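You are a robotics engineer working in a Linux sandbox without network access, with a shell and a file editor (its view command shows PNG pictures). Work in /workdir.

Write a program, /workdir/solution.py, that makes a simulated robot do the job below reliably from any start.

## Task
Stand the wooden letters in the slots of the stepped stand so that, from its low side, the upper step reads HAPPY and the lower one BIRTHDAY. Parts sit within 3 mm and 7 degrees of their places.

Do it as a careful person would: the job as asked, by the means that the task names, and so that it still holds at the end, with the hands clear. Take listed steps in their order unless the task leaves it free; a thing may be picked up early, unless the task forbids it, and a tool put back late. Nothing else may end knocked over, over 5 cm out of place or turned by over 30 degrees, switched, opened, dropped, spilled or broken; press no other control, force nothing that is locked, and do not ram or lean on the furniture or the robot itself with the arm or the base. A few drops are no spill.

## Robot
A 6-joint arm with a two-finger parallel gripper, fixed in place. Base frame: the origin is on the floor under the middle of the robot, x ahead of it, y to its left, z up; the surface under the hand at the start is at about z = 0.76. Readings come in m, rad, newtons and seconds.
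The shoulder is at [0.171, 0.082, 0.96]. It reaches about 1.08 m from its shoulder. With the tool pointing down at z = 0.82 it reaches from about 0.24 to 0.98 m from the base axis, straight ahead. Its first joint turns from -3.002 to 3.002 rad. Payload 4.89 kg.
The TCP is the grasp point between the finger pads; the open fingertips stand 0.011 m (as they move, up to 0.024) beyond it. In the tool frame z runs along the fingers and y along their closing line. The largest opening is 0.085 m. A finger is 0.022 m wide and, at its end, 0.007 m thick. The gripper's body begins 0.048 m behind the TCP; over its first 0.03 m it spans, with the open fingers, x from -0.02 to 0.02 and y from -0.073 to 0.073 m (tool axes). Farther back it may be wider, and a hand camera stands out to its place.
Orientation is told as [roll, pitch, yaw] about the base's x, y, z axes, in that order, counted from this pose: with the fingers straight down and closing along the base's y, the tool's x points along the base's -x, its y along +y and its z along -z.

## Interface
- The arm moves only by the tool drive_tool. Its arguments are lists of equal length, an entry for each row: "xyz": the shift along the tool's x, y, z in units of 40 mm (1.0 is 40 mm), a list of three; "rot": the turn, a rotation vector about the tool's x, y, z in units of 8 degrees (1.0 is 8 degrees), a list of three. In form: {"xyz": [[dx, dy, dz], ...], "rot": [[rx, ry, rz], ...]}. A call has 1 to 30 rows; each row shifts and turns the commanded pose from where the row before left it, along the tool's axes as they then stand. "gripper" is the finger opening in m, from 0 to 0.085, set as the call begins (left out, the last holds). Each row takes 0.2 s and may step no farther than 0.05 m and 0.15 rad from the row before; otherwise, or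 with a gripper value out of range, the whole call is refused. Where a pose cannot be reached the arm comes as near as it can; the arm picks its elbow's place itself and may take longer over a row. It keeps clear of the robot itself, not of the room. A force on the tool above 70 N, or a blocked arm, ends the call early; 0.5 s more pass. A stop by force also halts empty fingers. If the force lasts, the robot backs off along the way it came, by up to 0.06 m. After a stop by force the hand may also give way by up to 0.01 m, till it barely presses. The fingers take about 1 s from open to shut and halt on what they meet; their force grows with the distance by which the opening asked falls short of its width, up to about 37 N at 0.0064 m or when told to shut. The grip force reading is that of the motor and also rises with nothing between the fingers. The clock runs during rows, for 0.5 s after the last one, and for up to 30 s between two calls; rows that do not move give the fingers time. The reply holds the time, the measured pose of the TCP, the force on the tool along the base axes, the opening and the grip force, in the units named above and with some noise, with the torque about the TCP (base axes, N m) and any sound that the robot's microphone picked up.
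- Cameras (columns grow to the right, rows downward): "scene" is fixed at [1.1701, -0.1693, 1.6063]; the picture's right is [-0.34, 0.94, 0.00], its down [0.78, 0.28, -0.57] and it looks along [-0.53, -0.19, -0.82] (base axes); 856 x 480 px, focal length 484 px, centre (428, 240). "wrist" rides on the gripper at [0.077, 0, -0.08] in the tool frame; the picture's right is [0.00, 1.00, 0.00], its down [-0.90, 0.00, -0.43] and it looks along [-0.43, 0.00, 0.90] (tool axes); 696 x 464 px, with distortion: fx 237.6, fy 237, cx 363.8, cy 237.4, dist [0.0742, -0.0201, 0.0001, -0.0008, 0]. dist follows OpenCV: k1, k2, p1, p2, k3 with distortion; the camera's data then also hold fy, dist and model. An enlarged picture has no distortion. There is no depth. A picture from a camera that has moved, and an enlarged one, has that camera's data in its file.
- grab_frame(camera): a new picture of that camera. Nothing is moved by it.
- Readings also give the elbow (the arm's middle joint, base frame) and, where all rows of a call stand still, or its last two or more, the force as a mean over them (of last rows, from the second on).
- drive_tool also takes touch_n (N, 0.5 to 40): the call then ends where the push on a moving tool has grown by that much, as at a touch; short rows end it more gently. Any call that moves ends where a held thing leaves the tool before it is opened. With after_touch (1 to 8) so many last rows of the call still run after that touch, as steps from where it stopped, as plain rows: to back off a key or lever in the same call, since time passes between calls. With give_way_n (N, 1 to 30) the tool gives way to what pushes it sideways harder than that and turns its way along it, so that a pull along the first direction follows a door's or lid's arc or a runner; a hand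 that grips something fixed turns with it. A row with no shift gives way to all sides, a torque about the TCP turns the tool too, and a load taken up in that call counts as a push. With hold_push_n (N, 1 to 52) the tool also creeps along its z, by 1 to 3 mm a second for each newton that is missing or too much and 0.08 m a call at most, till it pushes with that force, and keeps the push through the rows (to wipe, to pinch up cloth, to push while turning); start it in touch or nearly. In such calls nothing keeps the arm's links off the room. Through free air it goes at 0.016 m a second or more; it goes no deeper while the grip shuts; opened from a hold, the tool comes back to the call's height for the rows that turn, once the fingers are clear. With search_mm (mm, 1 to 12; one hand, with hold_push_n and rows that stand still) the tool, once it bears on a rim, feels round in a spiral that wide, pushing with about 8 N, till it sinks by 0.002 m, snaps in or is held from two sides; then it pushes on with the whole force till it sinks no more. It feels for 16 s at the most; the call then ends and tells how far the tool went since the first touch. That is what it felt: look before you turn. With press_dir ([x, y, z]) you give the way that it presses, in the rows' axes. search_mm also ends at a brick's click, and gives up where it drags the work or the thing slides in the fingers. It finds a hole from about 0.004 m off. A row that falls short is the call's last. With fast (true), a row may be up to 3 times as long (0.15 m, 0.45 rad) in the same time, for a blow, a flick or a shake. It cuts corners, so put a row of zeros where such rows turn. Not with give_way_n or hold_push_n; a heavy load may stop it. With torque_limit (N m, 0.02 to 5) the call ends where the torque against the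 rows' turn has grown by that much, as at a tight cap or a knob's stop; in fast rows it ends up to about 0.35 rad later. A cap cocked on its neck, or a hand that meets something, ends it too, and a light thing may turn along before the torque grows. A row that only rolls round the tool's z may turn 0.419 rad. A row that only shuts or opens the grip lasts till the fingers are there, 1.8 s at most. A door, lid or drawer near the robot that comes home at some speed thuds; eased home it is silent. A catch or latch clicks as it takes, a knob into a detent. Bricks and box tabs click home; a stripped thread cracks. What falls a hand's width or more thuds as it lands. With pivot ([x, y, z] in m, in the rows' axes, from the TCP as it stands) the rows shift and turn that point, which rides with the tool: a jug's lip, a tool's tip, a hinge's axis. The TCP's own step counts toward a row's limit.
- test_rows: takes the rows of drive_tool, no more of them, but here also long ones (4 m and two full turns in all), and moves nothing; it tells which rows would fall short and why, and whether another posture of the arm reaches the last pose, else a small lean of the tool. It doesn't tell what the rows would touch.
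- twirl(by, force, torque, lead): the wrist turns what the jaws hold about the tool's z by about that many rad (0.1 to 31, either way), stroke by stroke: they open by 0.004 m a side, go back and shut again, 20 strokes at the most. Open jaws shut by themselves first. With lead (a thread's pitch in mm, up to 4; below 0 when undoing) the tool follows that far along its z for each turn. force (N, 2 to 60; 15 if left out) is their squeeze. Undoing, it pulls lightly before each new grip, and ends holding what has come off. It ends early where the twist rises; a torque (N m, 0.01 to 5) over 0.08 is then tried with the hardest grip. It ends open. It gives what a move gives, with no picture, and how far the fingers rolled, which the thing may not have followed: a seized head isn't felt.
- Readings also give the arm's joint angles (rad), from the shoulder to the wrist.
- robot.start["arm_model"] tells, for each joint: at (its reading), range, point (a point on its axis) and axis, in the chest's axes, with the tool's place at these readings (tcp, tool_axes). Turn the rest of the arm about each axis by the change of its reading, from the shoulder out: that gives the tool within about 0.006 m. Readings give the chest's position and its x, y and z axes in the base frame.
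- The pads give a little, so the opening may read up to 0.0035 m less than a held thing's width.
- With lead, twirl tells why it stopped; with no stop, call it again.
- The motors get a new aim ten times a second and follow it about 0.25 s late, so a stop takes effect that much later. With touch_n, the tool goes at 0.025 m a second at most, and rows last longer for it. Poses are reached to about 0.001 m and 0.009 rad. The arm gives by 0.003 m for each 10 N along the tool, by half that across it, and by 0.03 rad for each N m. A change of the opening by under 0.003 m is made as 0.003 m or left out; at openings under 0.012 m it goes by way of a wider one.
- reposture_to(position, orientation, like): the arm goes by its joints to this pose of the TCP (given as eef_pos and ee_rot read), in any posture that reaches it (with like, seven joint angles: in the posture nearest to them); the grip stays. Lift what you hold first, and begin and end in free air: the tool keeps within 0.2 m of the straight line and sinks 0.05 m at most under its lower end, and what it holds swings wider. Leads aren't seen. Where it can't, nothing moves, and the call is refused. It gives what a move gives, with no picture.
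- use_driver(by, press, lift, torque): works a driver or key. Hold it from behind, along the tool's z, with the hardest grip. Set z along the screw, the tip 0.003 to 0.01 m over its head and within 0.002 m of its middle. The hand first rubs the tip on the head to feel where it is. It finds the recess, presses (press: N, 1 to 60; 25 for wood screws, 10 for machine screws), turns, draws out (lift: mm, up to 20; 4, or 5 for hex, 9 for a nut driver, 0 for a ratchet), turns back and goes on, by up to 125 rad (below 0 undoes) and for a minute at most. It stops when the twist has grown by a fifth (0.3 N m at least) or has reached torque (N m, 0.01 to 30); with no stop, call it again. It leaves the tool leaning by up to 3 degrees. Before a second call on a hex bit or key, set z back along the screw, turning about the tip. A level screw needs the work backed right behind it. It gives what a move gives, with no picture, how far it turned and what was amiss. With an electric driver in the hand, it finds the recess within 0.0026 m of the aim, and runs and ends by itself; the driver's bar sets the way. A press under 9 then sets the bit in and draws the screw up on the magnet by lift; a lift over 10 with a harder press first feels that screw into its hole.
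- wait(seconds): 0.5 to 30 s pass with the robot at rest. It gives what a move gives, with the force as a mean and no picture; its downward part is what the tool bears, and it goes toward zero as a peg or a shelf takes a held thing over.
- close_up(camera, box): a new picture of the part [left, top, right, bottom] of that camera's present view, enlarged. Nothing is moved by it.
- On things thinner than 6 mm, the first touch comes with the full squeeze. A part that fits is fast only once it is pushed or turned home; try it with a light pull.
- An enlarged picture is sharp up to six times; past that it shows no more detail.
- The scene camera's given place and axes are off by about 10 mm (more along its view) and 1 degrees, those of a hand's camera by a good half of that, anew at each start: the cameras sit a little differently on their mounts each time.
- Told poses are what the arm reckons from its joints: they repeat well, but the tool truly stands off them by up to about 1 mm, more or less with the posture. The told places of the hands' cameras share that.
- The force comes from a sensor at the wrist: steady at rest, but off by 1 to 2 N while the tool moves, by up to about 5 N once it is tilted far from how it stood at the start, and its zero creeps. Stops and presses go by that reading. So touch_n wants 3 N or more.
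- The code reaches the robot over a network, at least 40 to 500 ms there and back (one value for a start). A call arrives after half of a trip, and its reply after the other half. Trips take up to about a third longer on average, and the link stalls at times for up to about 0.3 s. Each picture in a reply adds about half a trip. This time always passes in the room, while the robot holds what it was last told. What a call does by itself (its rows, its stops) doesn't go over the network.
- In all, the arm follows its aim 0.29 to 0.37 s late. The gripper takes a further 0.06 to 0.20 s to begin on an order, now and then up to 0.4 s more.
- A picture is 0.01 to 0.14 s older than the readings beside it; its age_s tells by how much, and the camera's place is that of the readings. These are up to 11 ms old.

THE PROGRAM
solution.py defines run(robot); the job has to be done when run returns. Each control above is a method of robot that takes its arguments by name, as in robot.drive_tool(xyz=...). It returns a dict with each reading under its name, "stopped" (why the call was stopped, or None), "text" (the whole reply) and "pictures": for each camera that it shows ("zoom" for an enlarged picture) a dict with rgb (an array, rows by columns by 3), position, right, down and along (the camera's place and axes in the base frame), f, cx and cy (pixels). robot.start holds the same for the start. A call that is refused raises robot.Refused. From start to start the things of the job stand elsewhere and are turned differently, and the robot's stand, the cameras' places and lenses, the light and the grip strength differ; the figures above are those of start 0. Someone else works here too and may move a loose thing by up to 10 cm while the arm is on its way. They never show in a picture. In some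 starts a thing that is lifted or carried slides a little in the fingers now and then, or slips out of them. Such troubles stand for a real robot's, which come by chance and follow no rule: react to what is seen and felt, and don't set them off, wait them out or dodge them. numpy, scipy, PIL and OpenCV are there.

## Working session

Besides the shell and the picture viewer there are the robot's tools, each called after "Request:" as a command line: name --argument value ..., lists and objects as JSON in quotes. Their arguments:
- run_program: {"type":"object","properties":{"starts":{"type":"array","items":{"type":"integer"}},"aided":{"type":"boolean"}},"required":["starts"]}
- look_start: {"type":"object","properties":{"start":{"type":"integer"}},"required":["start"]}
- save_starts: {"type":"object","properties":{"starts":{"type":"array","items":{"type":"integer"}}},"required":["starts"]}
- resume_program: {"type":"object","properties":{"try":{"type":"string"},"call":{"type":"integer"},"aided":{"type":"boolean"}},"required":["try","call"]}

Start 0 reads:
clock: 0.0
eef_pos: [0.4845, -0.3522, 1.0433]
ee_rot: [0.0, 0.0, -0.002]
force: [0.0, 0.0, 0.0]
ft_torque: [0.0, 0.0, 0.0]
grip_width: 0.0851
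finger_force: 0.1
joint angles: [-0.937, 0.129, 0.0, 1.689, 1.819, 1.571, -0.937]
elbow: [0.0979, -0.04, 1.381]
chest position: [-0.0001, -0.0001, 0.9603]
chest axes: [[1.0, 0.0, 0.0], [0.0, 1.0, 0.0], [0.0, 0.0, 1.0]]
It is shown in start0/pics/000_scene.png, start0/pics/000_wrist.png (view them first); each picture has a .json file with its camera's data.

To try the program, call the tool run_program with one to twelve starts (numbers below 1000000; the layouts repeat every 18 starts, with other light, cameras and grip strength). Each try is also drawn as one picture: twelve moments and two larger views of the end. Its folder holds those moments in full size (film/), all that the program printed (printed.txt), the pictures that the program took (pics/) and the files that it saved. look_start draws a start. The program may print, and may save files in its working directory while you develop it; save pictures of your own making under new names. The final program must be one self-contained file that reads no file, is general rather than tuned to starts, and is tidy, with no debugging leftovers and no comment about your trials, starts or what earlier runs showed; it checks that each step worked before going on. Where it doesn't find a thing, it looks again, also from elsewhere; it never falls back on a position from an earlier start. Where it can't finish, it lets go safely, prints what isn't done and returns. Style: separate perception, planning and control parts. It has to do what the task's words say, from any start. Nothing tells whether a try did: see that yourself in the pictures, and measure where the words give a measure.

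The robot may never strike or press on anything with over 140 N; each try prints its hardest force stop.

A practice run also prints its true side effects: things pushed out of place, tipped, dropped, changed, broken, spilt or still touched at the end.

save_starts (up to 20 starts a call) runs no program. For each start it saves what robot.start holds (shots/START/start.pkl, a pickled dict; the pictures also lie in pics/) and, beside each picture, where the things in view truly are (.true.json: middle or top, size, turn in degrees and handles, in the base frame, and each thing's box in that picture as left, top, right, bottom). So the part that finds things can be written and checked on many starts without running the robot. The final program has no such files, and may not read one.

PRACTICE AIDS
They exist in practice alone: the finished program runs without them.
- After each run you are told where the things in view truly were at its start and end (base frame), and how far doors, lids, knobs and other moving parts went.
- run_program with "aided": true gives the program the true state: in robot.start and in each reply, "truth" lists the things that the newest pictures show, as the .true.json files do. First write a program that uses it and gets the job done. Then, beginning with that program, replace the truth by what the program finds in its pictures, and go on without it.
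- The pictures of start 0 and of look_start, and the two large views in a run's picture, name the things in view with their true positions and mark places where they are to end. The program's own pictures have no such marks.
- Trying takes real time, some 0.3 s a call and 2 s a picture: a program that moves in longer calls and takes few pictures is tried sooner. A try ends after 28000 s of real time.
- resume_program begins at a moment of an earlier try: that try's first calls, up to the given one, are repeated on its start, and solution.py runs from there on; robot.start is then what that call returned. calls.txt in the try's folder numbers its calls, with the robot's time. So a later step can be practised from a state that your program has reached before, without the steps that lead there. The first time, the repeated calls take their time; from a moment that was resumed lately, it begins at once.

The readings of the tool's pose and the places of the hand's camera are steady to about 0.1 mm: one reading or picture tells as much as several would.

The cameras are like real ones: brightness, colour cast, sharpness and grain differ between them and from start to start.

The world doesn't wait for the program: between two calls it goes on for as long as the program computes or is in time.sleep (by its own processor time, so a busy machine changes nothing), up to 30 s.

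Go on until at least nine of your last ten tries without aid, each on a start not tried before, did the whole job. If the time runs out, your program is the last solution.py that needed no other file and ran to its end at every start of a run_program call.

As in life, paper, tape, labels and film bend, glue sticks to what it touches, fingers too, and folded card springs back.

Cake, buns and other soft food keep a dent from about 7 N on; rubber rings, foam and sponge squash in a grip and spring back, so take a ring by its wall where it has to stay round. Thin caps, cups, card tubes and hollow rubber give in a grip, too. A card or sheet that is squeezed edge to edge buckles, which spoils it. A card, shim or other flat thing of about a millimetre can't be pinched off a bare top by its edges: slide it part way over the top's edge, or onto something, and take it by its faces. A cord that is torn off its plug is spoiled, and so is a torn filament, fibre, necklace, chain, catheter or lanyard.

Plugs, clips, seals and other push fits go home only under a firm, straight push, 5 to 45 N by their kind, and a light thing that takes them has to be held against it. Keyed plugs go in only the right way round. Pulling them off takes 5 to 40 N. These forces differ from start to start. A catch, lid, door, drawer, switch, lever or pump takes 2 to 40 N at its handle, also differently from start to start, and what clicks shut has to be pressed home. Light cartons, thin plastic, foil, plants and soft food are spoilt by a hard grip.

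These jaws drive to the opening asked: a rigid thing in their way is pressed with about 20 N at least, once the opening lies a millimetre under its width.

```bash
cd /workdir; ls -laR . | head -50; cat start0/pics/*.json; nproc; free -g; python3 -c "import sys,numpy,scipy,cv2,PIL;print(sys.version,numpy.__version__,scipy.__version__,cv2.__version__,PIL.__version__)"; pip list 2>/dev/null
```

```text
.:
total 16
drwxr-xr-x  4 agent agent 4096 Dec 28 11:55 .
drwxr-xr-x 22 root  root  4096 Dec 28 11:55 ..
drwxr-xr-x  2 agent agent 4096 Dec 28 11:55 pics
drwxr-xr-x  3 agent agent 4096 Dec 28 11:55 start0

./pics:
total 8
drwxr-xr-x 2 agent agent 4096 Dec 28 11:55 .
drwxr-xr-x 4 agent agent 4096 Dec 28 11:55 ..

./start0:
total 12
drwxr-xr-x 3 agent agent 4096 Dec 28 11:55 .
drwxr-xr-x 4 agent agent 4096 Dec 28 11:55 ..
drwxr-xr-x 2 agent agent 4096 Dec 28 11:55 pics

./start0/pics:
total 1164
drwxr-xr-x 2 agent agent   4096 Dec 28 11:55 .
drwxr-xr-x 3 agent agent   4096 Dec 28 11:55 ..
-rw-r--r-- 1 agent agent    198 Jan  1  1970 000_scene.json
-rw-r--r-- 1 agent agent 676594 Jan  1  1970 000_scene.png
-rw-r--r-- 1 agent agent    275 Jan  1  1970 000_wrist.json
-rw-r--r-- 1 agent agent 493924 Jan  1  1970 000_wrist.png
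{"position": [1.1701, -0.1693, 1.6063], "right": [-0.338, 0.9412, 0.0], "down": [0.7762, 0.2787, -0.5656], "along": [-0.5323, -0.1912, -0.8247], "f": 483.7, "cx": 428.0, "cy": 240.0, "age_s": 0.077}{"position": [0.4072, -0.3515, 1.1224], "right": [0.0001, 1.0, 0.0006], "down": [0.9026, -0.0004, 0.4305], "along": [0.4305, 0.0004, -0.9026], "f": 237.6, "cx": 363.8, "cy": 237.4, "fy": 237.0, "dist": [0.0742, -0.0201, 0.0001, -0.0008, 0], "model": "radial", "age_s": 0.084}2
               total        used        free      shared  buff/cache   available
Mem:               3           0           3           0           0           3
Swap:              0           0           0
3.13.15 (main, Aug  5 2026, 12:25:43) [GCC 15.3.0] 2.3.5 1.16.1 4.12.0 12.3.0
```

View /workdir/start0/pics/000_scene.png

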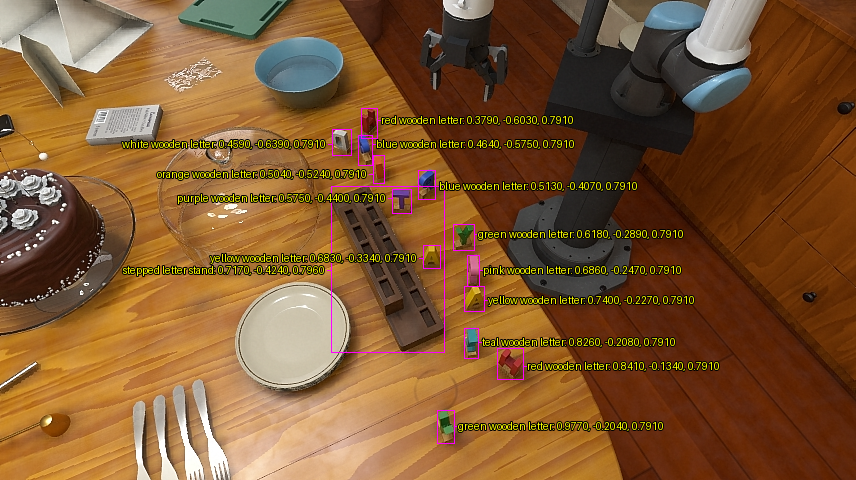

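View /workdir/start0/pics/000_wrist.png

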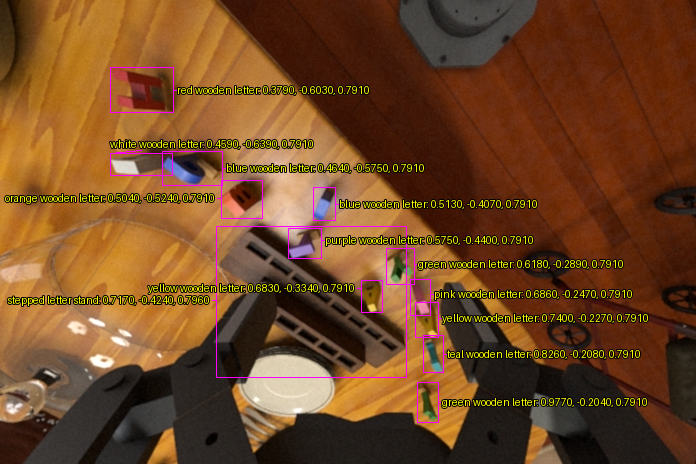

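Request:
save_starts --starts '[0,1,2,3,4,5,6,7,8,9,10,11,12,13,14,15,16,17]'

```text
shots/0: start.pkl, pics/000_scene.true.json, pics/000_wrist.true.json
shots/1: start.pkl, pics/000_scene.true.json, pics/000_wrist.true.json
shots/2: start.pkl, pics/000_scene.true.json, pics/000_wrist.true.json
shots/3: start.pkl, pics/000_scene.true.json, pics/000_wrist.true.json
shots/4: start.pkl, pics/000_scene.true.json, pics/000_wrist.true.json
shots/5: start.pkl, pics/000_scene.true.json, pics/000_wrist.true.json
shots/6: start.pkl, pics/000_scene.true.json, pics/000_wrist.true.json
shots/7: start.pkl, pics/000_scene.true.json, pics/000_wrist.true.json
shots/8: start.pkl, pics/000_scene.true.json, pics/000_wrist.true.json
shots/9: start.pkl, pics/000_scene.true.json, pics/000_wrist.true.json
shots/10: start.pkl, pics/000_scene.true.json, pics/000_wrist.true.json
shots/11: start.pkl, pics/000_scene.true.json, pics/000_wrist.true.json
shots/12: start.pkl, pics/000_scene.true.json, pics/000_wrist.true.json
shots/13: start.pkl, pics/000_scene.true.json, pics/000_wrist.true.json
shots/14: start.pkl, pics/000_scene.true.json, pics/000_wrist.true.json
shots/15: start.pkl, pics/000_scene.true.json, pics/000_wrist.true.json
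shots/16: start.pkl, pics/000_scene.true.json, pics/000_wrist.true.json
shots/17: start.pkl, pics/000_scene.true.json, pics/000_wrist.true.json
```

```bash
cd /workdir; ls -R shots/0; cat shots/0/pics/000_scene.true.json; python3 -c "
import pickle
s=pickle.load(open('shots/0/start.pkl','rb'))
for k,v in s.items():
    if k=='pictures':
        for c,p in v.items(): print(c,{a:(b.shape if hasattr(b,'shape') else b) for a,b in p.items()})
    else: print(k,v)
"
```

```text
shots/0:
pics
start.pkl

shots/0/pics:
000_scene.json
000_scene.png
000_scene.true.json
000_wrist.json
000_wrist.png
000_wrist.true.json
{"time_s": 0.0, "things": [{"name": "stepped letter stand", "centre": [0.717, -0.424, 0.796], "size": [0.372, 0.088, 0.072], "yaw": -134.0, "tilt": 0, "foot_top_z": [0.76, 0.832], "box": [331, 186, 444, 352]}, {"name": "red wooden letter", "centre": [0.379, -0.603, 0.791], "size": [0.035, 0.015, 0.062], "yaw": 168.0, "tilt": 0, "foot_top_z": [0.76, 0.821], "box": [361, 108, 377, 138]}, {"name": "yellow wooden letter", "centre": [0.74, -0.227, 0.791], "size": [0.035, 0.015, 0.062], "yaw": -51.0, "tilt": 0, "foot_top_z": [0.76, 0.821], "box": [464, 286, 484, 311]}, {"name": "blue wooden letter", "centre": [0.464, -0.575, 0.791], "size": [0.035, 0.015, 0.062], "yaw": 44.0, "tilt": 0, "foot_top_z": [0.76, 0.821], "box": [358, 135, 372, 165]}, {"name": "blue wooden letter", "centre": [0.513, -0.407, 0.791], "size": [0.035, 0.015, 0.062], "yaw": -26.0, "tilt": 0, "foot_top_z": [0.76, 0.821], "box": [418, 170, 435, 199]}, {"name": "green wooden letter", "centre": [0.977, -0.204, 0.791], "size": [0.035, 0.015, 0.062], "yaw": 40.0, "tilt": 0, "foot_top_z": [0.76, 0.821], "box": [437, 410, 454, 443]}, {"name": "orange wooden letter", "centre": [0.504, -0.524, 0.791], "size": [0.035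, 0.015, 0.062], "yaw": -147.0, "tilt": 0, "foot_top_z": [0.76, 0.821], "box": [373, 155, 384, 183]}, {"name": "teal wooden letter", "centre": [0.826, -0.208, 0.791], "size": [0.035, 0.015, 0.062], "yaw": -152.0, "tilt": 0, "foot_top_z": [0.76, 0.821], "box": [464, 328, 478, 358]}, {"name": "pink wooden letter", "centre": [0.686, -0.247, 0.791], "size": [0.035, 0.015, 0.062], "yaw": 23.0, "tilt": 0, "foot_top_z": [0.76, 0.821], "box": [467, 255, 479, 286]}, {"name": "purple wooden letter", "centre": [0.575, -0.44, 0.791], "size": [0.035, 0.015, 0.062], "yaw": -74.0, "tilt": 0, "foot_top_z": [0.76, 0.821], "box": [392, 189, 411, 213]}, {"name": "red wooden letter", "centre": [0.841, -0.134, 0.791], "size": [0.035, 0.015, 0.062], "yaw": -114.0, "tilt": 0, "foot_top_z": [0.76, 0.821], "box": [497, 348, 523, 379]}, {"name": "white wooden letter", "centre": [0.459, -0.639, 0.791], "size": [0.035, 0.015, 0.062], "yaw": -93.0, "tilt": 0, "foot_top_z": [0.76, 0.821], "box": [332, 129, 351, 155]}, {"name": "yellow wooden letter", "centre": [0.683, -0.334, 0.791], "size": [0.035, 0.015, 0.062], "yaw": -70.0, "tilt": 0, "foot_top_z": [0.76, 0.821], "box": [423, 245, 440, 268]}, {"name": "green wooden letter", "centre": [0.618, -0.289, 0.791], "size": [0.035, 0.015, 0.062], "yaw": 128.0, "tilt": 0, "foot_top_z": [0.76, 0.821], "box": [453, 224, 474, 250]}]}stopped None
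text clock: 0.0
eef_pos: [0.4845, -0.3522, 1.0433]
ee_rot: [0.0, 0.0, -0.002]
force: [0.0, 0.0, 0.0]
ft_torque: [0.0, 0.0, 0.0]
grip_width: 0.0851
finger_force: 0.1
joint angles: [-0.937, 0.129, 0.0, 1.689, 1.819, 1.571, -0.937]
elbow: [0.0979, -0.04, 1.381]
chest position: [-0.0001, -0.0001, 0.9603]
chest axes: [[1.0, 0.0, 0.0], [0.0, 1.0, 0.0], [0.0, 0.0, 1.0]]
clock 0.0
eef_pos [0.4845, -0.3522, 1.0433]
ee_rot [0.0, 0.0, -0.002]
force [0.0, 0.0, 0.0]
ft_torque [0.0, 0.0, 0.0]
grip_width 0.0851
finger_force 0.1
joint angles [-0.937, 0.129, 0.0, 1.689, 1.819, 1.571, -0.937]
elbow [0.0979, -0.04, 1.381]
chest position [-0.0001, -0.0001, 0.9603]
chest axes [[1.0, 0.0, 0.0], [0.0, 1.0, 0.0], [0.0, 0.0, 1.0]]
scene {'position': (3,), 'right': (3,), 'down': (3,), 'along': (3,), 'f': 483.7, 'cx': 428.0, 'cy': 240.0, 'age_s': 0.077, 'rgb': (480, 856, 3)}
wrist {'position': (3,), 'right': (3,), 'down': (3,), 'along': (3,), 'f': 237.6, 'cx': 363.8, 'cy': 237.4, 'fy': 237.0, 'dist': (5,), 'model': 'radial', 'age_s': 0.084, 'rgb': (464, 696, 3)}
arm_model {'at': [-0.93794, 0.12933, 0.0, 1.68896, 1.81881, 1.57097, -0.93672], 'range': [[-2.96706, 2.96706], [-1.65806, 1.95477], [0.0, 0.0], [0.03491, 2.86234], [-1.15192, 4.76475], [-2.96706, 2.96706], [-3.05433, 3.05433]], 'point': [[0.06, 0.0, 0.0], [0.1713, 0.0816, 0.0], [0.1713, 0.0816, 0.0], [0.0981, -0.0401, 0.4215], [0.3229, -0.3465, 0.3254], [0.4253, -0.2714, 0.3254], [0.4844, -0.3521, 0.2255]], 'axis': [[0.0, 0.0, 1.0], [0.8063, 0.5915, 0.0], [0.0, 0.0, 0.0], [0.8063, 0.5915, 0.0], [-0.8063, -0.5915, 0.0], [-0.5915, 0.8063, -0.0005], [0.0001, -0.0005, -1.0]], 'slides': [False, False, False, False, False, False, False], 'tcp': [0.4844, -0.3521, 0.0834], 'tool_axes': [[-1.0, 0.0011, -0.0001], [0.0011, 1.0, -0.0005], [0.0001, -0.0005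, -1.0]]}
```

```bash
cd /workdir; mkdir -p dev view; cat > dev/mont.py <<'E'
import pickle,cv2,numpy as np,json
for g in range(3):
    ims=[]
    for i in range(g*6,g*6+6):
        s=pickle.load(open(f'shots/{i}/start.pkl','rb'))
        ims.append(s['pictures']['scene']['rgb'][:,:,::-1])
    m=np.vstack([np.hstack(ims[k:k+2]) for k in (0,2,4)])
    cv2.imwrite(f'view/scenes{g}.png',m)
for i in range(18):
    s=pickle.load(open(f'shots/{i}/start.pkl','rb'))
    t=json.load(open(f'shots/{i}/pics/000_scene.true.json'))
    print(i,s['eef_pos'],s['ee_rot'],s['chest position'],s['arm_model']['point'][0],s['pictures']['scene']['position'],s['pictures']['scene']['f'],s['pictures']['wrist']['f'],len(t['things']))
    for th in t['things']:
        if 'stand' in th['name']: print('    ',th)
    print('    ',[(th['name'].split()[0],th['centre'][:2],th['yaw']) for th in t['things'] if 'stand' not in th['name']], set(tuple(th['size']) for th in t['things']), set(th['tilt'] for th in t['things']))
E
python3 dev/mont.py
```

```text
0 [0.4845, -0.3522, 1.0433] [0.0, 0.0, -0.002] [-0.0001, -0.0001, 0.9603] [0.06, 0.0, 0.0] [ 1.1701 -0.1693  1.6063] 483.7 237.6 14
     {'name': 'stepped letter stand', 'centre': [0.717, -0.424, 0.796], 'size': [0.372, 0.088, 0.072], 'yaw': -134.0, 'tilt': 0, 'foot_top_z': [0.76, 0.832], 'box': [331, 186, 444, 352]}
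     [('red', [0.379, -0.603], 168.0), ('yellow', [0.74, -0.227], -51.0), ('blue', [0.464, -0.575], 44.0), ('blue', [0.513, -0.407], -26.0), ('green', [0.977, -0.204], 40.0), ('orange', [0.504, -0.524], -147.0), ('teal', [0.826, -0.208], -152.0), ('pink', [0.686, -0.247], 23.0), ('purple', [0.575, -0.44], -74.0), ('red', [0.841, -0.134], -114.0), ('white', [0.459, -0.639], -93.0), ('yellow', [0.683, -0.334], -70.0), ('green', [0.618, -0.289], 128.0)] {(0.372, 0.088, 0.072), (0.035, 0.015, 0.062)} {0}
1 [0.4968, -0.0758, 1.0512] [0.0, 0.0, 0.004] [-0.0, 0.0, 0.9599] [0.06, 0.0, 0.0] [ 0.9798 -0.0966  1.6678] 412.5 237.6 14
     {'name': 'stepped letter stand', 'centre': [0.439, -0.521, 0.796], 'size': [0.372, 0.088, 0.072], 'yaw': -135.0, 'tilt': 0, 'foot_top_z': [0.76, 0.832], 'box': [321, 182, 392, 299]}
     [('red', [0.228, -0.664], 132.0), ('yellow', [0.619, -0.321], 81.0), ('blue', [0.123, -0.738], -40.0), ('blue', [0.162, -0.561], -50.0), ('green', [0.814, -0.174], 111.0), ('orange', [0.184, -0.72], -149.0), ('teal', [0.396, -0.322], 66.0), ('pink', [0.46, -0.332], -161.0), ('purple', [0.397, -0.429], 5.0), ('red', [0.632, -0.205], 77.0), ('white', [0.042, -0.718], 110.0), ('yellow', [0.859, -0.249], 37.0), ('green', [0.317, -0.441], -100.0)] {(0.372, 0.088, 0.072), (0.035, 0.015, 0.062)} {0}
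2 [0.5447, -0.1257, 1.0551] [0.0, 0.0, 0.0] [-0.0001, 0.0, 0.96] [0.06, 0.0, 0.0] [ 0.0885 -0.4958  1.7675] 452.8 237.6 14
     {'name': 'stepped letter stand', 'centre': [0.778, -0.351, 0.796], 'size': [0.372, 0.088, 0.072], 'yaw': -136.0, 'tilt': 0, 'foot_top_z': [0.76, 0.832], 'box': [396, 105, 494, 223]}
     [('red', [0.645, -0.352], 118.0), ('yellow', [1.057, 0.003], 40.0), ('blue', [0.322, -0.554], 119.0), ('blue', [0.387, -0.629], 67.0), ('green', [0.823, -0.133], -79.0), ('orange', [0.458, -0.506], -53.0), ('teal', [0.734, -0.26], -100.0), ('pink', [0.766, -0.215], 111.0), ('purple', [0.518, -0.473], -114.0), ('red', [0.818, -0.063], 32.0), ('white', [0.428, -0.582], 69.0), ('yellow', [0.652, -0.195], 129.0), ('green', [1.002, -0.251], 97.0)] {(0.372, 0.088, 0.072), (0.035, 0.015, 0.062)} {0}
3 [0.4821, 0.1136, 1.0992] [0.0, 0.0, 0.0] [-0.0, -0.0001, 0.9601] [0.06, 0.0, 0.0] [1.3279 0.0406 1.6222] 433.0 237.6 14
     {'name': 'stepped letter stand', 'centre': [0.728, -0.317, 0.796], 'size': [0.372, 0.088, 0.072], 'yaw': -133.0, 'tilt': 0, 'foot_top_z': [0.76, 0.832], 'box': [315, 186, 411, 305]}
     [('red', [0.585, -0.336], -171.0), ('yellow', [0.969, 0.038], 54.0), ('blue', [0.458, -0.489], 75.0), ('blue', [0.634, -0.259], -92.0), ('green', [1.117, -0.062], -171.0), ('orange', [0.495, -0.575], -55.0), ('teal', [0.73, -0.152], 43.0), ('pink', [0.505, -0.28], 35.0), ('purple', [0.545, -0.371], 85.0), ('red', [0.893, 0.028], 9.0), ('white', [0.278, -0.531], -64.0), ('yellow', [1.033, -0.181], -43.0), ('green', [0.623, -0.167], -125.0)] {(0.372, 0.088, 0.072), (0.035, 0.015, 0.062)} {0}
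4 [0.3093, -0.4298, 1.1231] [0.002, 0.0, 0.0] [0.0001, -0.0002, 0.9601] [0.06, 0.0, 0.0] [0.5684 0.3754 1.6209] 659.4 237.6 14
     {'name': 'stepped letter stand', 'centre': [0.708, -0.34, 0.796], 'size': [0.372, 0.088, 0.072], 'yaw': -135.0, 'tilt': 0, 'foot_top_z': [0.76, 0.832], 'box': [227, 195, 430, 356]}
     [('red', [0.628, -0.248], 97.0), ('yellow', [0.96, -0.116], 138.0), ('blue', [0.319, -0.512], 70.0), ('blue', [0.365, -0.591], -108.0), ('green', [0.893, -0.076], 148.0), ('orange', [0.514, -0.409], 22.0), ('teal', [0.647, -0.195], 74.0), ('pink', [0.59, -0.33], 119.0), ('purple', [0.478, -0.449], -45.0), ('red', [0.863, -0.134], 31.0), ('white', [0.543, -0.304], -148.0), ('yellow', [0.777, -0.15], -17.0), ('green', [0.719, -0.219], -116.0)] {(0.372, 0.088, 0.072), (0.035, 0.015, 0.062)} {0}
5 [0.3402, -0.3731, 1.1247] [0.002, 0.002, -0.002] [0.0001, 0.0001, 0.9601] [0.06, 0.0, 0.0] [ 0.0869 -0.6766  1.6276] 599.7 237.6 14
     {'name': 'stepped letter stand', 'centre': [0.708, -0.411, 0.796], 'size': [0.372, 0.088, 0.072], 'yaw': -135.0, 'tilt': 0, 'foot_top_z': [0.76, 0.832], 'box': [445, 139, 541, 312]}
     [('red', [0.563, -0.388], -147.0), ('yellow', [0.823, -0.036], 58.0), ('blue', [0.546, -0.576], 128.0), ('blue', [0.46, -0.642], 23.0), ('green', [0.7, -0.197], -157.0), ('orange', [0.495, -0.379], -175.0), ('teal', [0.796, -0.105], -118.0), ('pink', [0.455, -0.725], -80.0), ('purple', [0.622, -0.361], 84.0), ('red', [0.948, -0.142], -13.0), ('white', [0.417, -0.57], -51.0), ('yellow', [0.898, -0.068], -149.0), ('green', [0.804, -0.172], -171.0)] {(0.372, 0.088, 0.072), (0.035, 0.015, 0.062)} {0}
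6 [0.5486, 0.0234, 1.0492] [0.0, 0.0, 0.0] [-0.0001, -0.0001, 0.96] [0.06, 0.0, 0.0] [ 0.1364 -0.8095  1.5838] 580.8 237.6 14
     {'name': 'stepped letter stand', 'centre': [0.729, -0.262, 0.796], 'size': [0.372, 0.088, 0.072], 'yaw': -132.0, 'tilt': 0, 'foot_top_z': [0.76, 0.832], 'box': [548, 155, 622, 311]}
     [('red', [0.643, -0.213], -154.0), ('yellow', [1.018, -0.058], 117.0), ('blue', [0.293, -0.416], -134.0), ('blue', [0.526, -0.617], 33.0), ('green', [0.999, 0.088], -24.0), ('orange', [0.387, -0.413], 115.0), ('teal', [0.676, -0.086], 177.0), ('pink', [0.44, -0.302], -10.0), ('purple', [0.561, -0.223], 40.0), ('red', [0.901, 0.007], 134.0), ('white', [0.606, -0.144], 48.0), ('yellow', [0.907, -0.07], 5.0), ('green', [0.69, -0.159], -176.0)] {(0.372, 0.088, 0.072), (0.035, 0.015, 0.062)} {0}
7 [0.4992, -0.2553, 1.0765] [0.0, 0.0, 0.0] [0.0001, -0.0, 0.96] [0.06, 0.0, 0.0] [1.1064 0.2152 1.7252] 416.0 237.6 15
     {'name': 'stepped letter stand', 'centre': [0.68, -0.213, 0.796], 'size': [0.372, 0.088, 0.072], 'yaw': -141.0, 'tilt': 0, 'foot_top_z': [0.76, 0.832], 'box': [377, 200, 415, 323]}
     [('red', [0.517, -0.42], -99.0), ('yellow', [0.654, -0.1], -121.0), ('blue', [0.471, -0.471], 2.0), ('blue', [0.388, -0.391], -48.0), ('green', [1.009, 0.002], 156.0), ('orange', [0.513, -0.211], 51.0), ('teal', [0.736, -0.012], -48.0), ('pink', [0.403, -0.21], 87.0), ('purple', [0.283, -0.401], -72.0), ('red', [0.903, 0.223], 46.0), ('white', [0.578, -0.102], 113.0), ('yellow', [0.911, 0.036], 123.0), ('green', [0.679, 0.006], 17.0), ('glass', [0.7, -0.53], -45.0)] {(0.3, 0.292, 0.204), (0.372, 0.088, 0.072), (0.035, 0.015, 0.062)} {0}
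8 [0.5361, -0.2779, 1.0465] [0.0, 0.0, 0.0] [-0.0002, -0.0001, 0.9599] [0.06, 0.0, 0.0] [ 0.5775 -0.8223  1.6911] 659.4 237.6 14
     {'name': 'stepped letter stand', 'centre': [0.697, -0.355, 0.796], 'size': [0.372, 0.088, 0.072], 'yaw': -137.0, 'tilt': 0, 'foot_top_z': [0.76, 0.832], 'box': [403, 208, 617, 392]}
     [('red', [0.519, -0.405], -33.0), ('yellow', [0.595, -0.228], 96.0), ('blue', [0.451, -0.399], 76.0), ('blue', [0.591, -0.308], -85.0), ('green', [1.086, -0.107], -110.0), ('orange', [0.355, -0.421], -132.0), ('teal', [0.83, -0.153], -140.0), ('pink', [0.679, -0.211], -10.0), ('purple', [0.558, -0.54], -68.0), ('red', [0.677, -0.145], -44.0), ('white', [0.457, -0.518], 151.0), ('yellow', [0.964, -0.146], -22.0), ('green', [0.736, -0.166], -31.0)] {(0.372, 0.088, 0.072), (0.035, 0.015, 0.062)} {0}
9 [0.3027, -0.5569, 1.0565] [-0.002, 0.0, 0.002] [-0.0002, -0.0, 0.96] [0.06, 0.0, 0.0] [0.8767 0.2165 1.5949] 487.0 237.6 16
     {'name': 'stepped letter stand', 'centre': [0.697, -0.353, 0.796], 'size': [0.372, 0.088, 0.072], 'yaw': -131.0, 'tilt': 0, 'foot_top_z': [0.76, 0.832], 'box': [316, 192, 409, 351]}
     [('red', [0.449, -0.519], 114.0), ('yellow', [0.943, -0.246], 157.0), ('blue', [0.408, -0.431], -166.0), ('blue', [0.337, -0.553], -165.0), ('green', [0.859, -0.054], -52.0), ('orange', [0.491, -0.413], 119.0), ('teal', [0.605, -0.291], -173.0), ('pink', [0.699, -0.222], -144.0), ('purple', [0.519, -0.291], -62.0), ('red', [0.883, -0.119], -107.0), ('white', [0.362, -0.473], 101.0), ('yellow', [0.611, -0.202], -77.0), ('green', [0.807, -0.108], 29.0), ('blue', [0.255, -0.792], -45.0), ('glass', [0.665, -0.707], -45.0)] {(0.22, 0.214, 0.082), (0.3, 0.292, 0.204), (0.372, 0.088, 0.072), (0.035, 0.015, 0.062)} {0}
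10 [0.5412, -0.3477, 1.0805] [-0.002, 0.0, 0.002] [0.0001, -0.0001, 0.9601] [0.06, 0.0, 0.0] [1.1311 0.0432 1.6869] 416.8 237.6 15
     {'name': 'stepped letter stand', 'centre': [0.673, -0.375, 0.796], 'size': [0.372, 0.088, 0.072], 'yaw': -135.0, 'tilt': 0, 'foot_top_z': [0.76, 0.832], 'box': [368, 182, 421, 308]}
     [('red', [0.5, -0.329], 51.0), ('yellow', [0.803, -0.093], -26.0), ('blue', [0.502, -0.569], 72.0), ('blue', [0.56, -0.344], 135.0), ('green', [0.818, -0.184], 23.0), ('orange', [0.395, -0.497], 52.0), ('teal', [0.684, -0.175], -55.0), ('pink', [0.537, -0.278], -110.0), ('purple', [0.326, -0.546], 74.0), ('red', [1.022, -0.064], -74.0), ('white', [0.434, -0.536], -25.0), ('yellow', [0.747, -0.145], 56.0), ('green', [0.658, -0.237], -5.0), ('glass', [0.665, -0.707], -45.0)] {(0.3, 0.292, 0.204), (0.372, 0.088, 0.072), (0.035, 0.015, 0.062)} {0}
11 [0.5615, 0.139, 1.0333] [0.0, 0.0, -0.002] [0.0, -0.0001, 0.96] [0.06, 0.0, 0.0] [0.9135 0.5715 1.4672] 631.7 237.6 14
     {'name': 'stepped letter stand', 'centre': [0.706, -0.217, 0.796], 'size': [0.372, 0.088, 0.072], 'yaw': -133.0, 'tilt': 0, 'foot_top_z': [0.76, 0.832], 'box': [310, 191, 450, 347]}
     [('red', [0.644, -0.12], -31.0), ('yellow', [0.74, 0.018], 89.0), ('blue', [0.436, -0.245], -122.0), ('blue', [0.501, -0.353], 9.0), ('green', [1.041, -0.055], -107.0), ('orange', [0.412, -0.363], -79.0), ('teal', [0.89, -0.004], -42.0), ('pink', [0.626, -0.175], 111.0), ('purple', [0.561, -0.401], 16.0), ('red', [0.977, -0.01], -140.0), ('white', [0.464, -0.418], 2.0), ('yellow', [0.885, 0.082], -115.0), ('green', [0.543, -0.106], 12.0)] {(0.372, 0.088, 0.072), (0.035, 0.015, 0.062)} {0}
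12 [0.3522, -0.403, 1.0205] [0.0, 0.0, 0.002] [-0.0, -0.0001, 0.9601] [0.06, 0.0, 0.0] [ 0.5371 -0.8363  1.5919] 659.4 237.6 16
     {'name': 'stepped letter stand', 'centre': [0.737, -0.242, 0.796], 'size': [0.372, 0.088, 0.072], 'yaw': -136.0, 'tilt': 0, 'foot_top_z': [0.76, 0.832], 'box': [455, 193, 654, 376]}
     [('red', [0.501, -0.225], 41.0), ('yellow', [0.841, -0.028], 148.0), ('blue', [0.532, -0.289], 0.0), ('blue', [0.62, -0.146], -76.0), ('green', [0.777, -0.065], -94.0), ('orange', [0.481, -0.475], 115.0), ('teal', [0.986, -0.099], -78.0), ('pink', [0.575, -0.234], 82.0), ('purple', [0.457, -0.298], -61.0), ('red', [0.679, -0.076], -53.0), ('white', [0.415, -0.336], 14.0), ('yellow', [1.035, 0.06], -6.0), ('green', [0.726, -0.029], 58.0), ('blue', [0.326, -0.65], -45.0), ('glass', [0.736, -0.565], -45.0)] {(0.22, 0.214, 0.082), (0.3, 0.292, 0.204), (0.372, 0.088, 0.072), (0.035, 0.015, 0.062)} {0}
13 [0.3806, -0.3919, 1.0745] [0.0, 0.0, 0.002] [-0.0002, -0.0001, 0.96] [0.06, 0.0, 0.0] [0.3649 0.295  1.6836] 659.4 237.6 15
     {'name': 'stepped letter stand', 'centre': [0.809, -0.231, 0.796], 'size': [0.372, 0.088, 0.072], 'yaw': -132.0, 'tilt': 0, 'foot_top_z': [0.76, 0.832], 'box': [230, 212, 454, 327]}
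     [('red', [0.677, -0.216], 133.0), ('yellow', [0.985, -0.056], 115.0), ('blue', [0.539, -0.329], -151.0), ('blue', [0.566, -0.249], -127.0), ('green', [0.816, -0.095], 29.0), ('orange', [0.477, -0.534], -16.0), ('teal', [0.819, 0.012], 171.0), ('pink', [0.63, -0.478], 158.0), ('purple', [0.771, -0.131], 136.0), ('red', [1.062, -0.122], -176.0), ('white', [0.637, -0.408], 33.0), ('yellow', [1.016, 0.08], -131.0), ('green', [0.614, -0.207], 26.0), ('blue', [0.361, -0.686], -45.0)] {(0.22, 0.214, 0.082), (0.372, 0.088, 0.072), (0.035, 0.015, 0.062)} {0}
14 [0.6389, -0.0551, 1.1053] [0.0, 0.0, 0.0] [-0.0001, -0.0001, 0.96] [0.06, 0.0, 0.0] [ 0.1491 -0.4993  1.7255] 521.6 237.6 14
     {'name': 'stepped letter stand', 'centre': [0.747, -0.304, 0.796], 'size': [0.372, 0.088, 0.072], 'yaw': -137.0, 'tilt': 0, 'foot_top_z': [0.76, 0.832], 'box': [433, 114, 526, 266]}
     [('red', [0.463, -0.644], 104.0), ('yellow', [0.922, 0.028], -139.0), ('blue', [0.615, -0.203], -132.0), ('blue', [0.373, -0.416], -97.0), ('green', [1.002, -0.125], 174.0), ('orange', [0.487, -0.366], -97.0), ('teal', [0.953, -0.218], -50.0), ('pink', [0.358, -0.527], -73.0), ('purple', [0.422, -0.501], 134.0), ('red', [0.73, -0.054], 91.0), ('white', [0.542, -0.51], -164.0), ('yellow', [1.063, -0.116], -42.0), ('green', [0.599, -0.258], -46.0)] {(0.372, 0.088, 0.072), (0.035, 0.015, 0.062)} {0}
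15 [0.1912, -0.4512, 1.1262] [-0.002, 0.0, 0.001] [-0.0001, 0.0001, 0.9598] [0.06, 0.0, 0.0] [ 0.3423 -1.3559  1.8688] 659.4 237.6 14
     {'name': 'stepped letter stand', 'centre': [0.627, -0.389, 0.796], 'size': [0.372, 0.088, 0.072], 'yaw': 34.0, 'tilt': 0, 'foot_top_z': [0.76, 0.832], 'box': [422, 219, 568, 329]}
     [('red', [0.565, -0.278], -105.0), ('yellow', [1.107, -0.16], -13.0), ('blue', [0.526, -0.608], 6.0), ('blue', [0.458, -0.631], 10.0), ('green', [0.807, -0.239], -125.0), ('orange', [0.248, -0.654], -29.0), ('teal', [0.861, -0.179], -39.0), ('pink', [0.721, -0.144], 13.0), ('purple', [0.42, -0.55], 166.0), ('red', [0.873, -0.054], 12.0), ('white', [0.34, -0.618], -63.0), ('yellow', [0.807, -0.153], -176.0), ('green', [0.965, -0.284], 0.0)] {(0.372, 0.088, 0.072), (0.035, 0.015, 0.062)} {0}
16 [0.3456, -0.436, 1.0353] [0.0, 0.0, 0.002] [0.0001, -0.0001, 0.9599] [0.06, 0.0, 0.0] [0.982  0.4487 1.4786] 580.7 237.6 15
     {'name': 'stepped letter stand', 'centre': [0.85, -0.285, 0.796], 'size': [0.372, 0.088, 0.072], 'yaw': 46.0, 'tilt': 0, 'foot_top_z': [0.76, 0.832], 'box': [265, 219, 414, 379]}
     [('red', [0.623, -0.462], -66.0), ('yellow', [0.736, -0.163], 62.0), ('blue', [0.419, -0.512], -85.0), ('blue', [0.649, -0.332], 179.0), ('green', [0.776, -0.244], 81.0), ('orange', [0.604, -0.531], 62.0), ('teal', [0.939, -0.056], -103.0), ('pink', [0.704, -0.216], 93.0), ('purple', [0.599, -0.373], 145.0), ('red', [0.84, 0.01], 53.0), ('white', [0.689, -0.281], 2.0), ('yellow', [1.055, -0.055], 65.0), ('green', [0.814, -0.159], 114.0), ('blue', [0.396, -0.721], -45.0)] {(0.22, 0.214, 0.082), (0.372, 0.088, 0.072), (0.035, 0.015, 0.062)} {0}
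17 [0.1725, -0.4851, 1.0812] [0.0, 0.0, 0.0] [-0.0002, 0.0001, 0.9601] [0.06, 0.0, 0.0] [ 0.3583 -0.8619  1.7036] 659.4 237.6 15
     {'name': 'stepped letter stand', 'centre': [0.606, -0.315, 0.796], 'size': [0.372, 0.088, 0.072], 'yaw': -137.0, 'tilt': 0, 'foot_top_z': [0.76, 0.832], 'box': [490, 215, 681, 385]}
     [('red', [0.329, -0.32], 81.0), ('yellow', [0.898, 0.132], -153.0), ('blue', [0.453, -0.222], -6.0), ('blue', [0.408, -0.468], -52.0), ('green', [0.816, -0.049], 52.0), ('orange', [0.478, -0.281], -174.0), ('teal', [0.648, -0.143], -95.0), ('pink', [0.57, -0.219], -134.0), ('purple', [0.187, -0.513], -91.0), ('red', [0.82, 0.015], 120.0), ('white', [0.417, -0.276], -149.0), ('yellow', [0.752, -0.131], 42.0), ('green', [0.496, -0.162], 113.0), ('blue', [0.184, -0.721], -45.0)] {(0.22, 0.214, 0.082), (0.372, 0.088, 0.072), (0.035, 0.015, 0.062)} {0}
```

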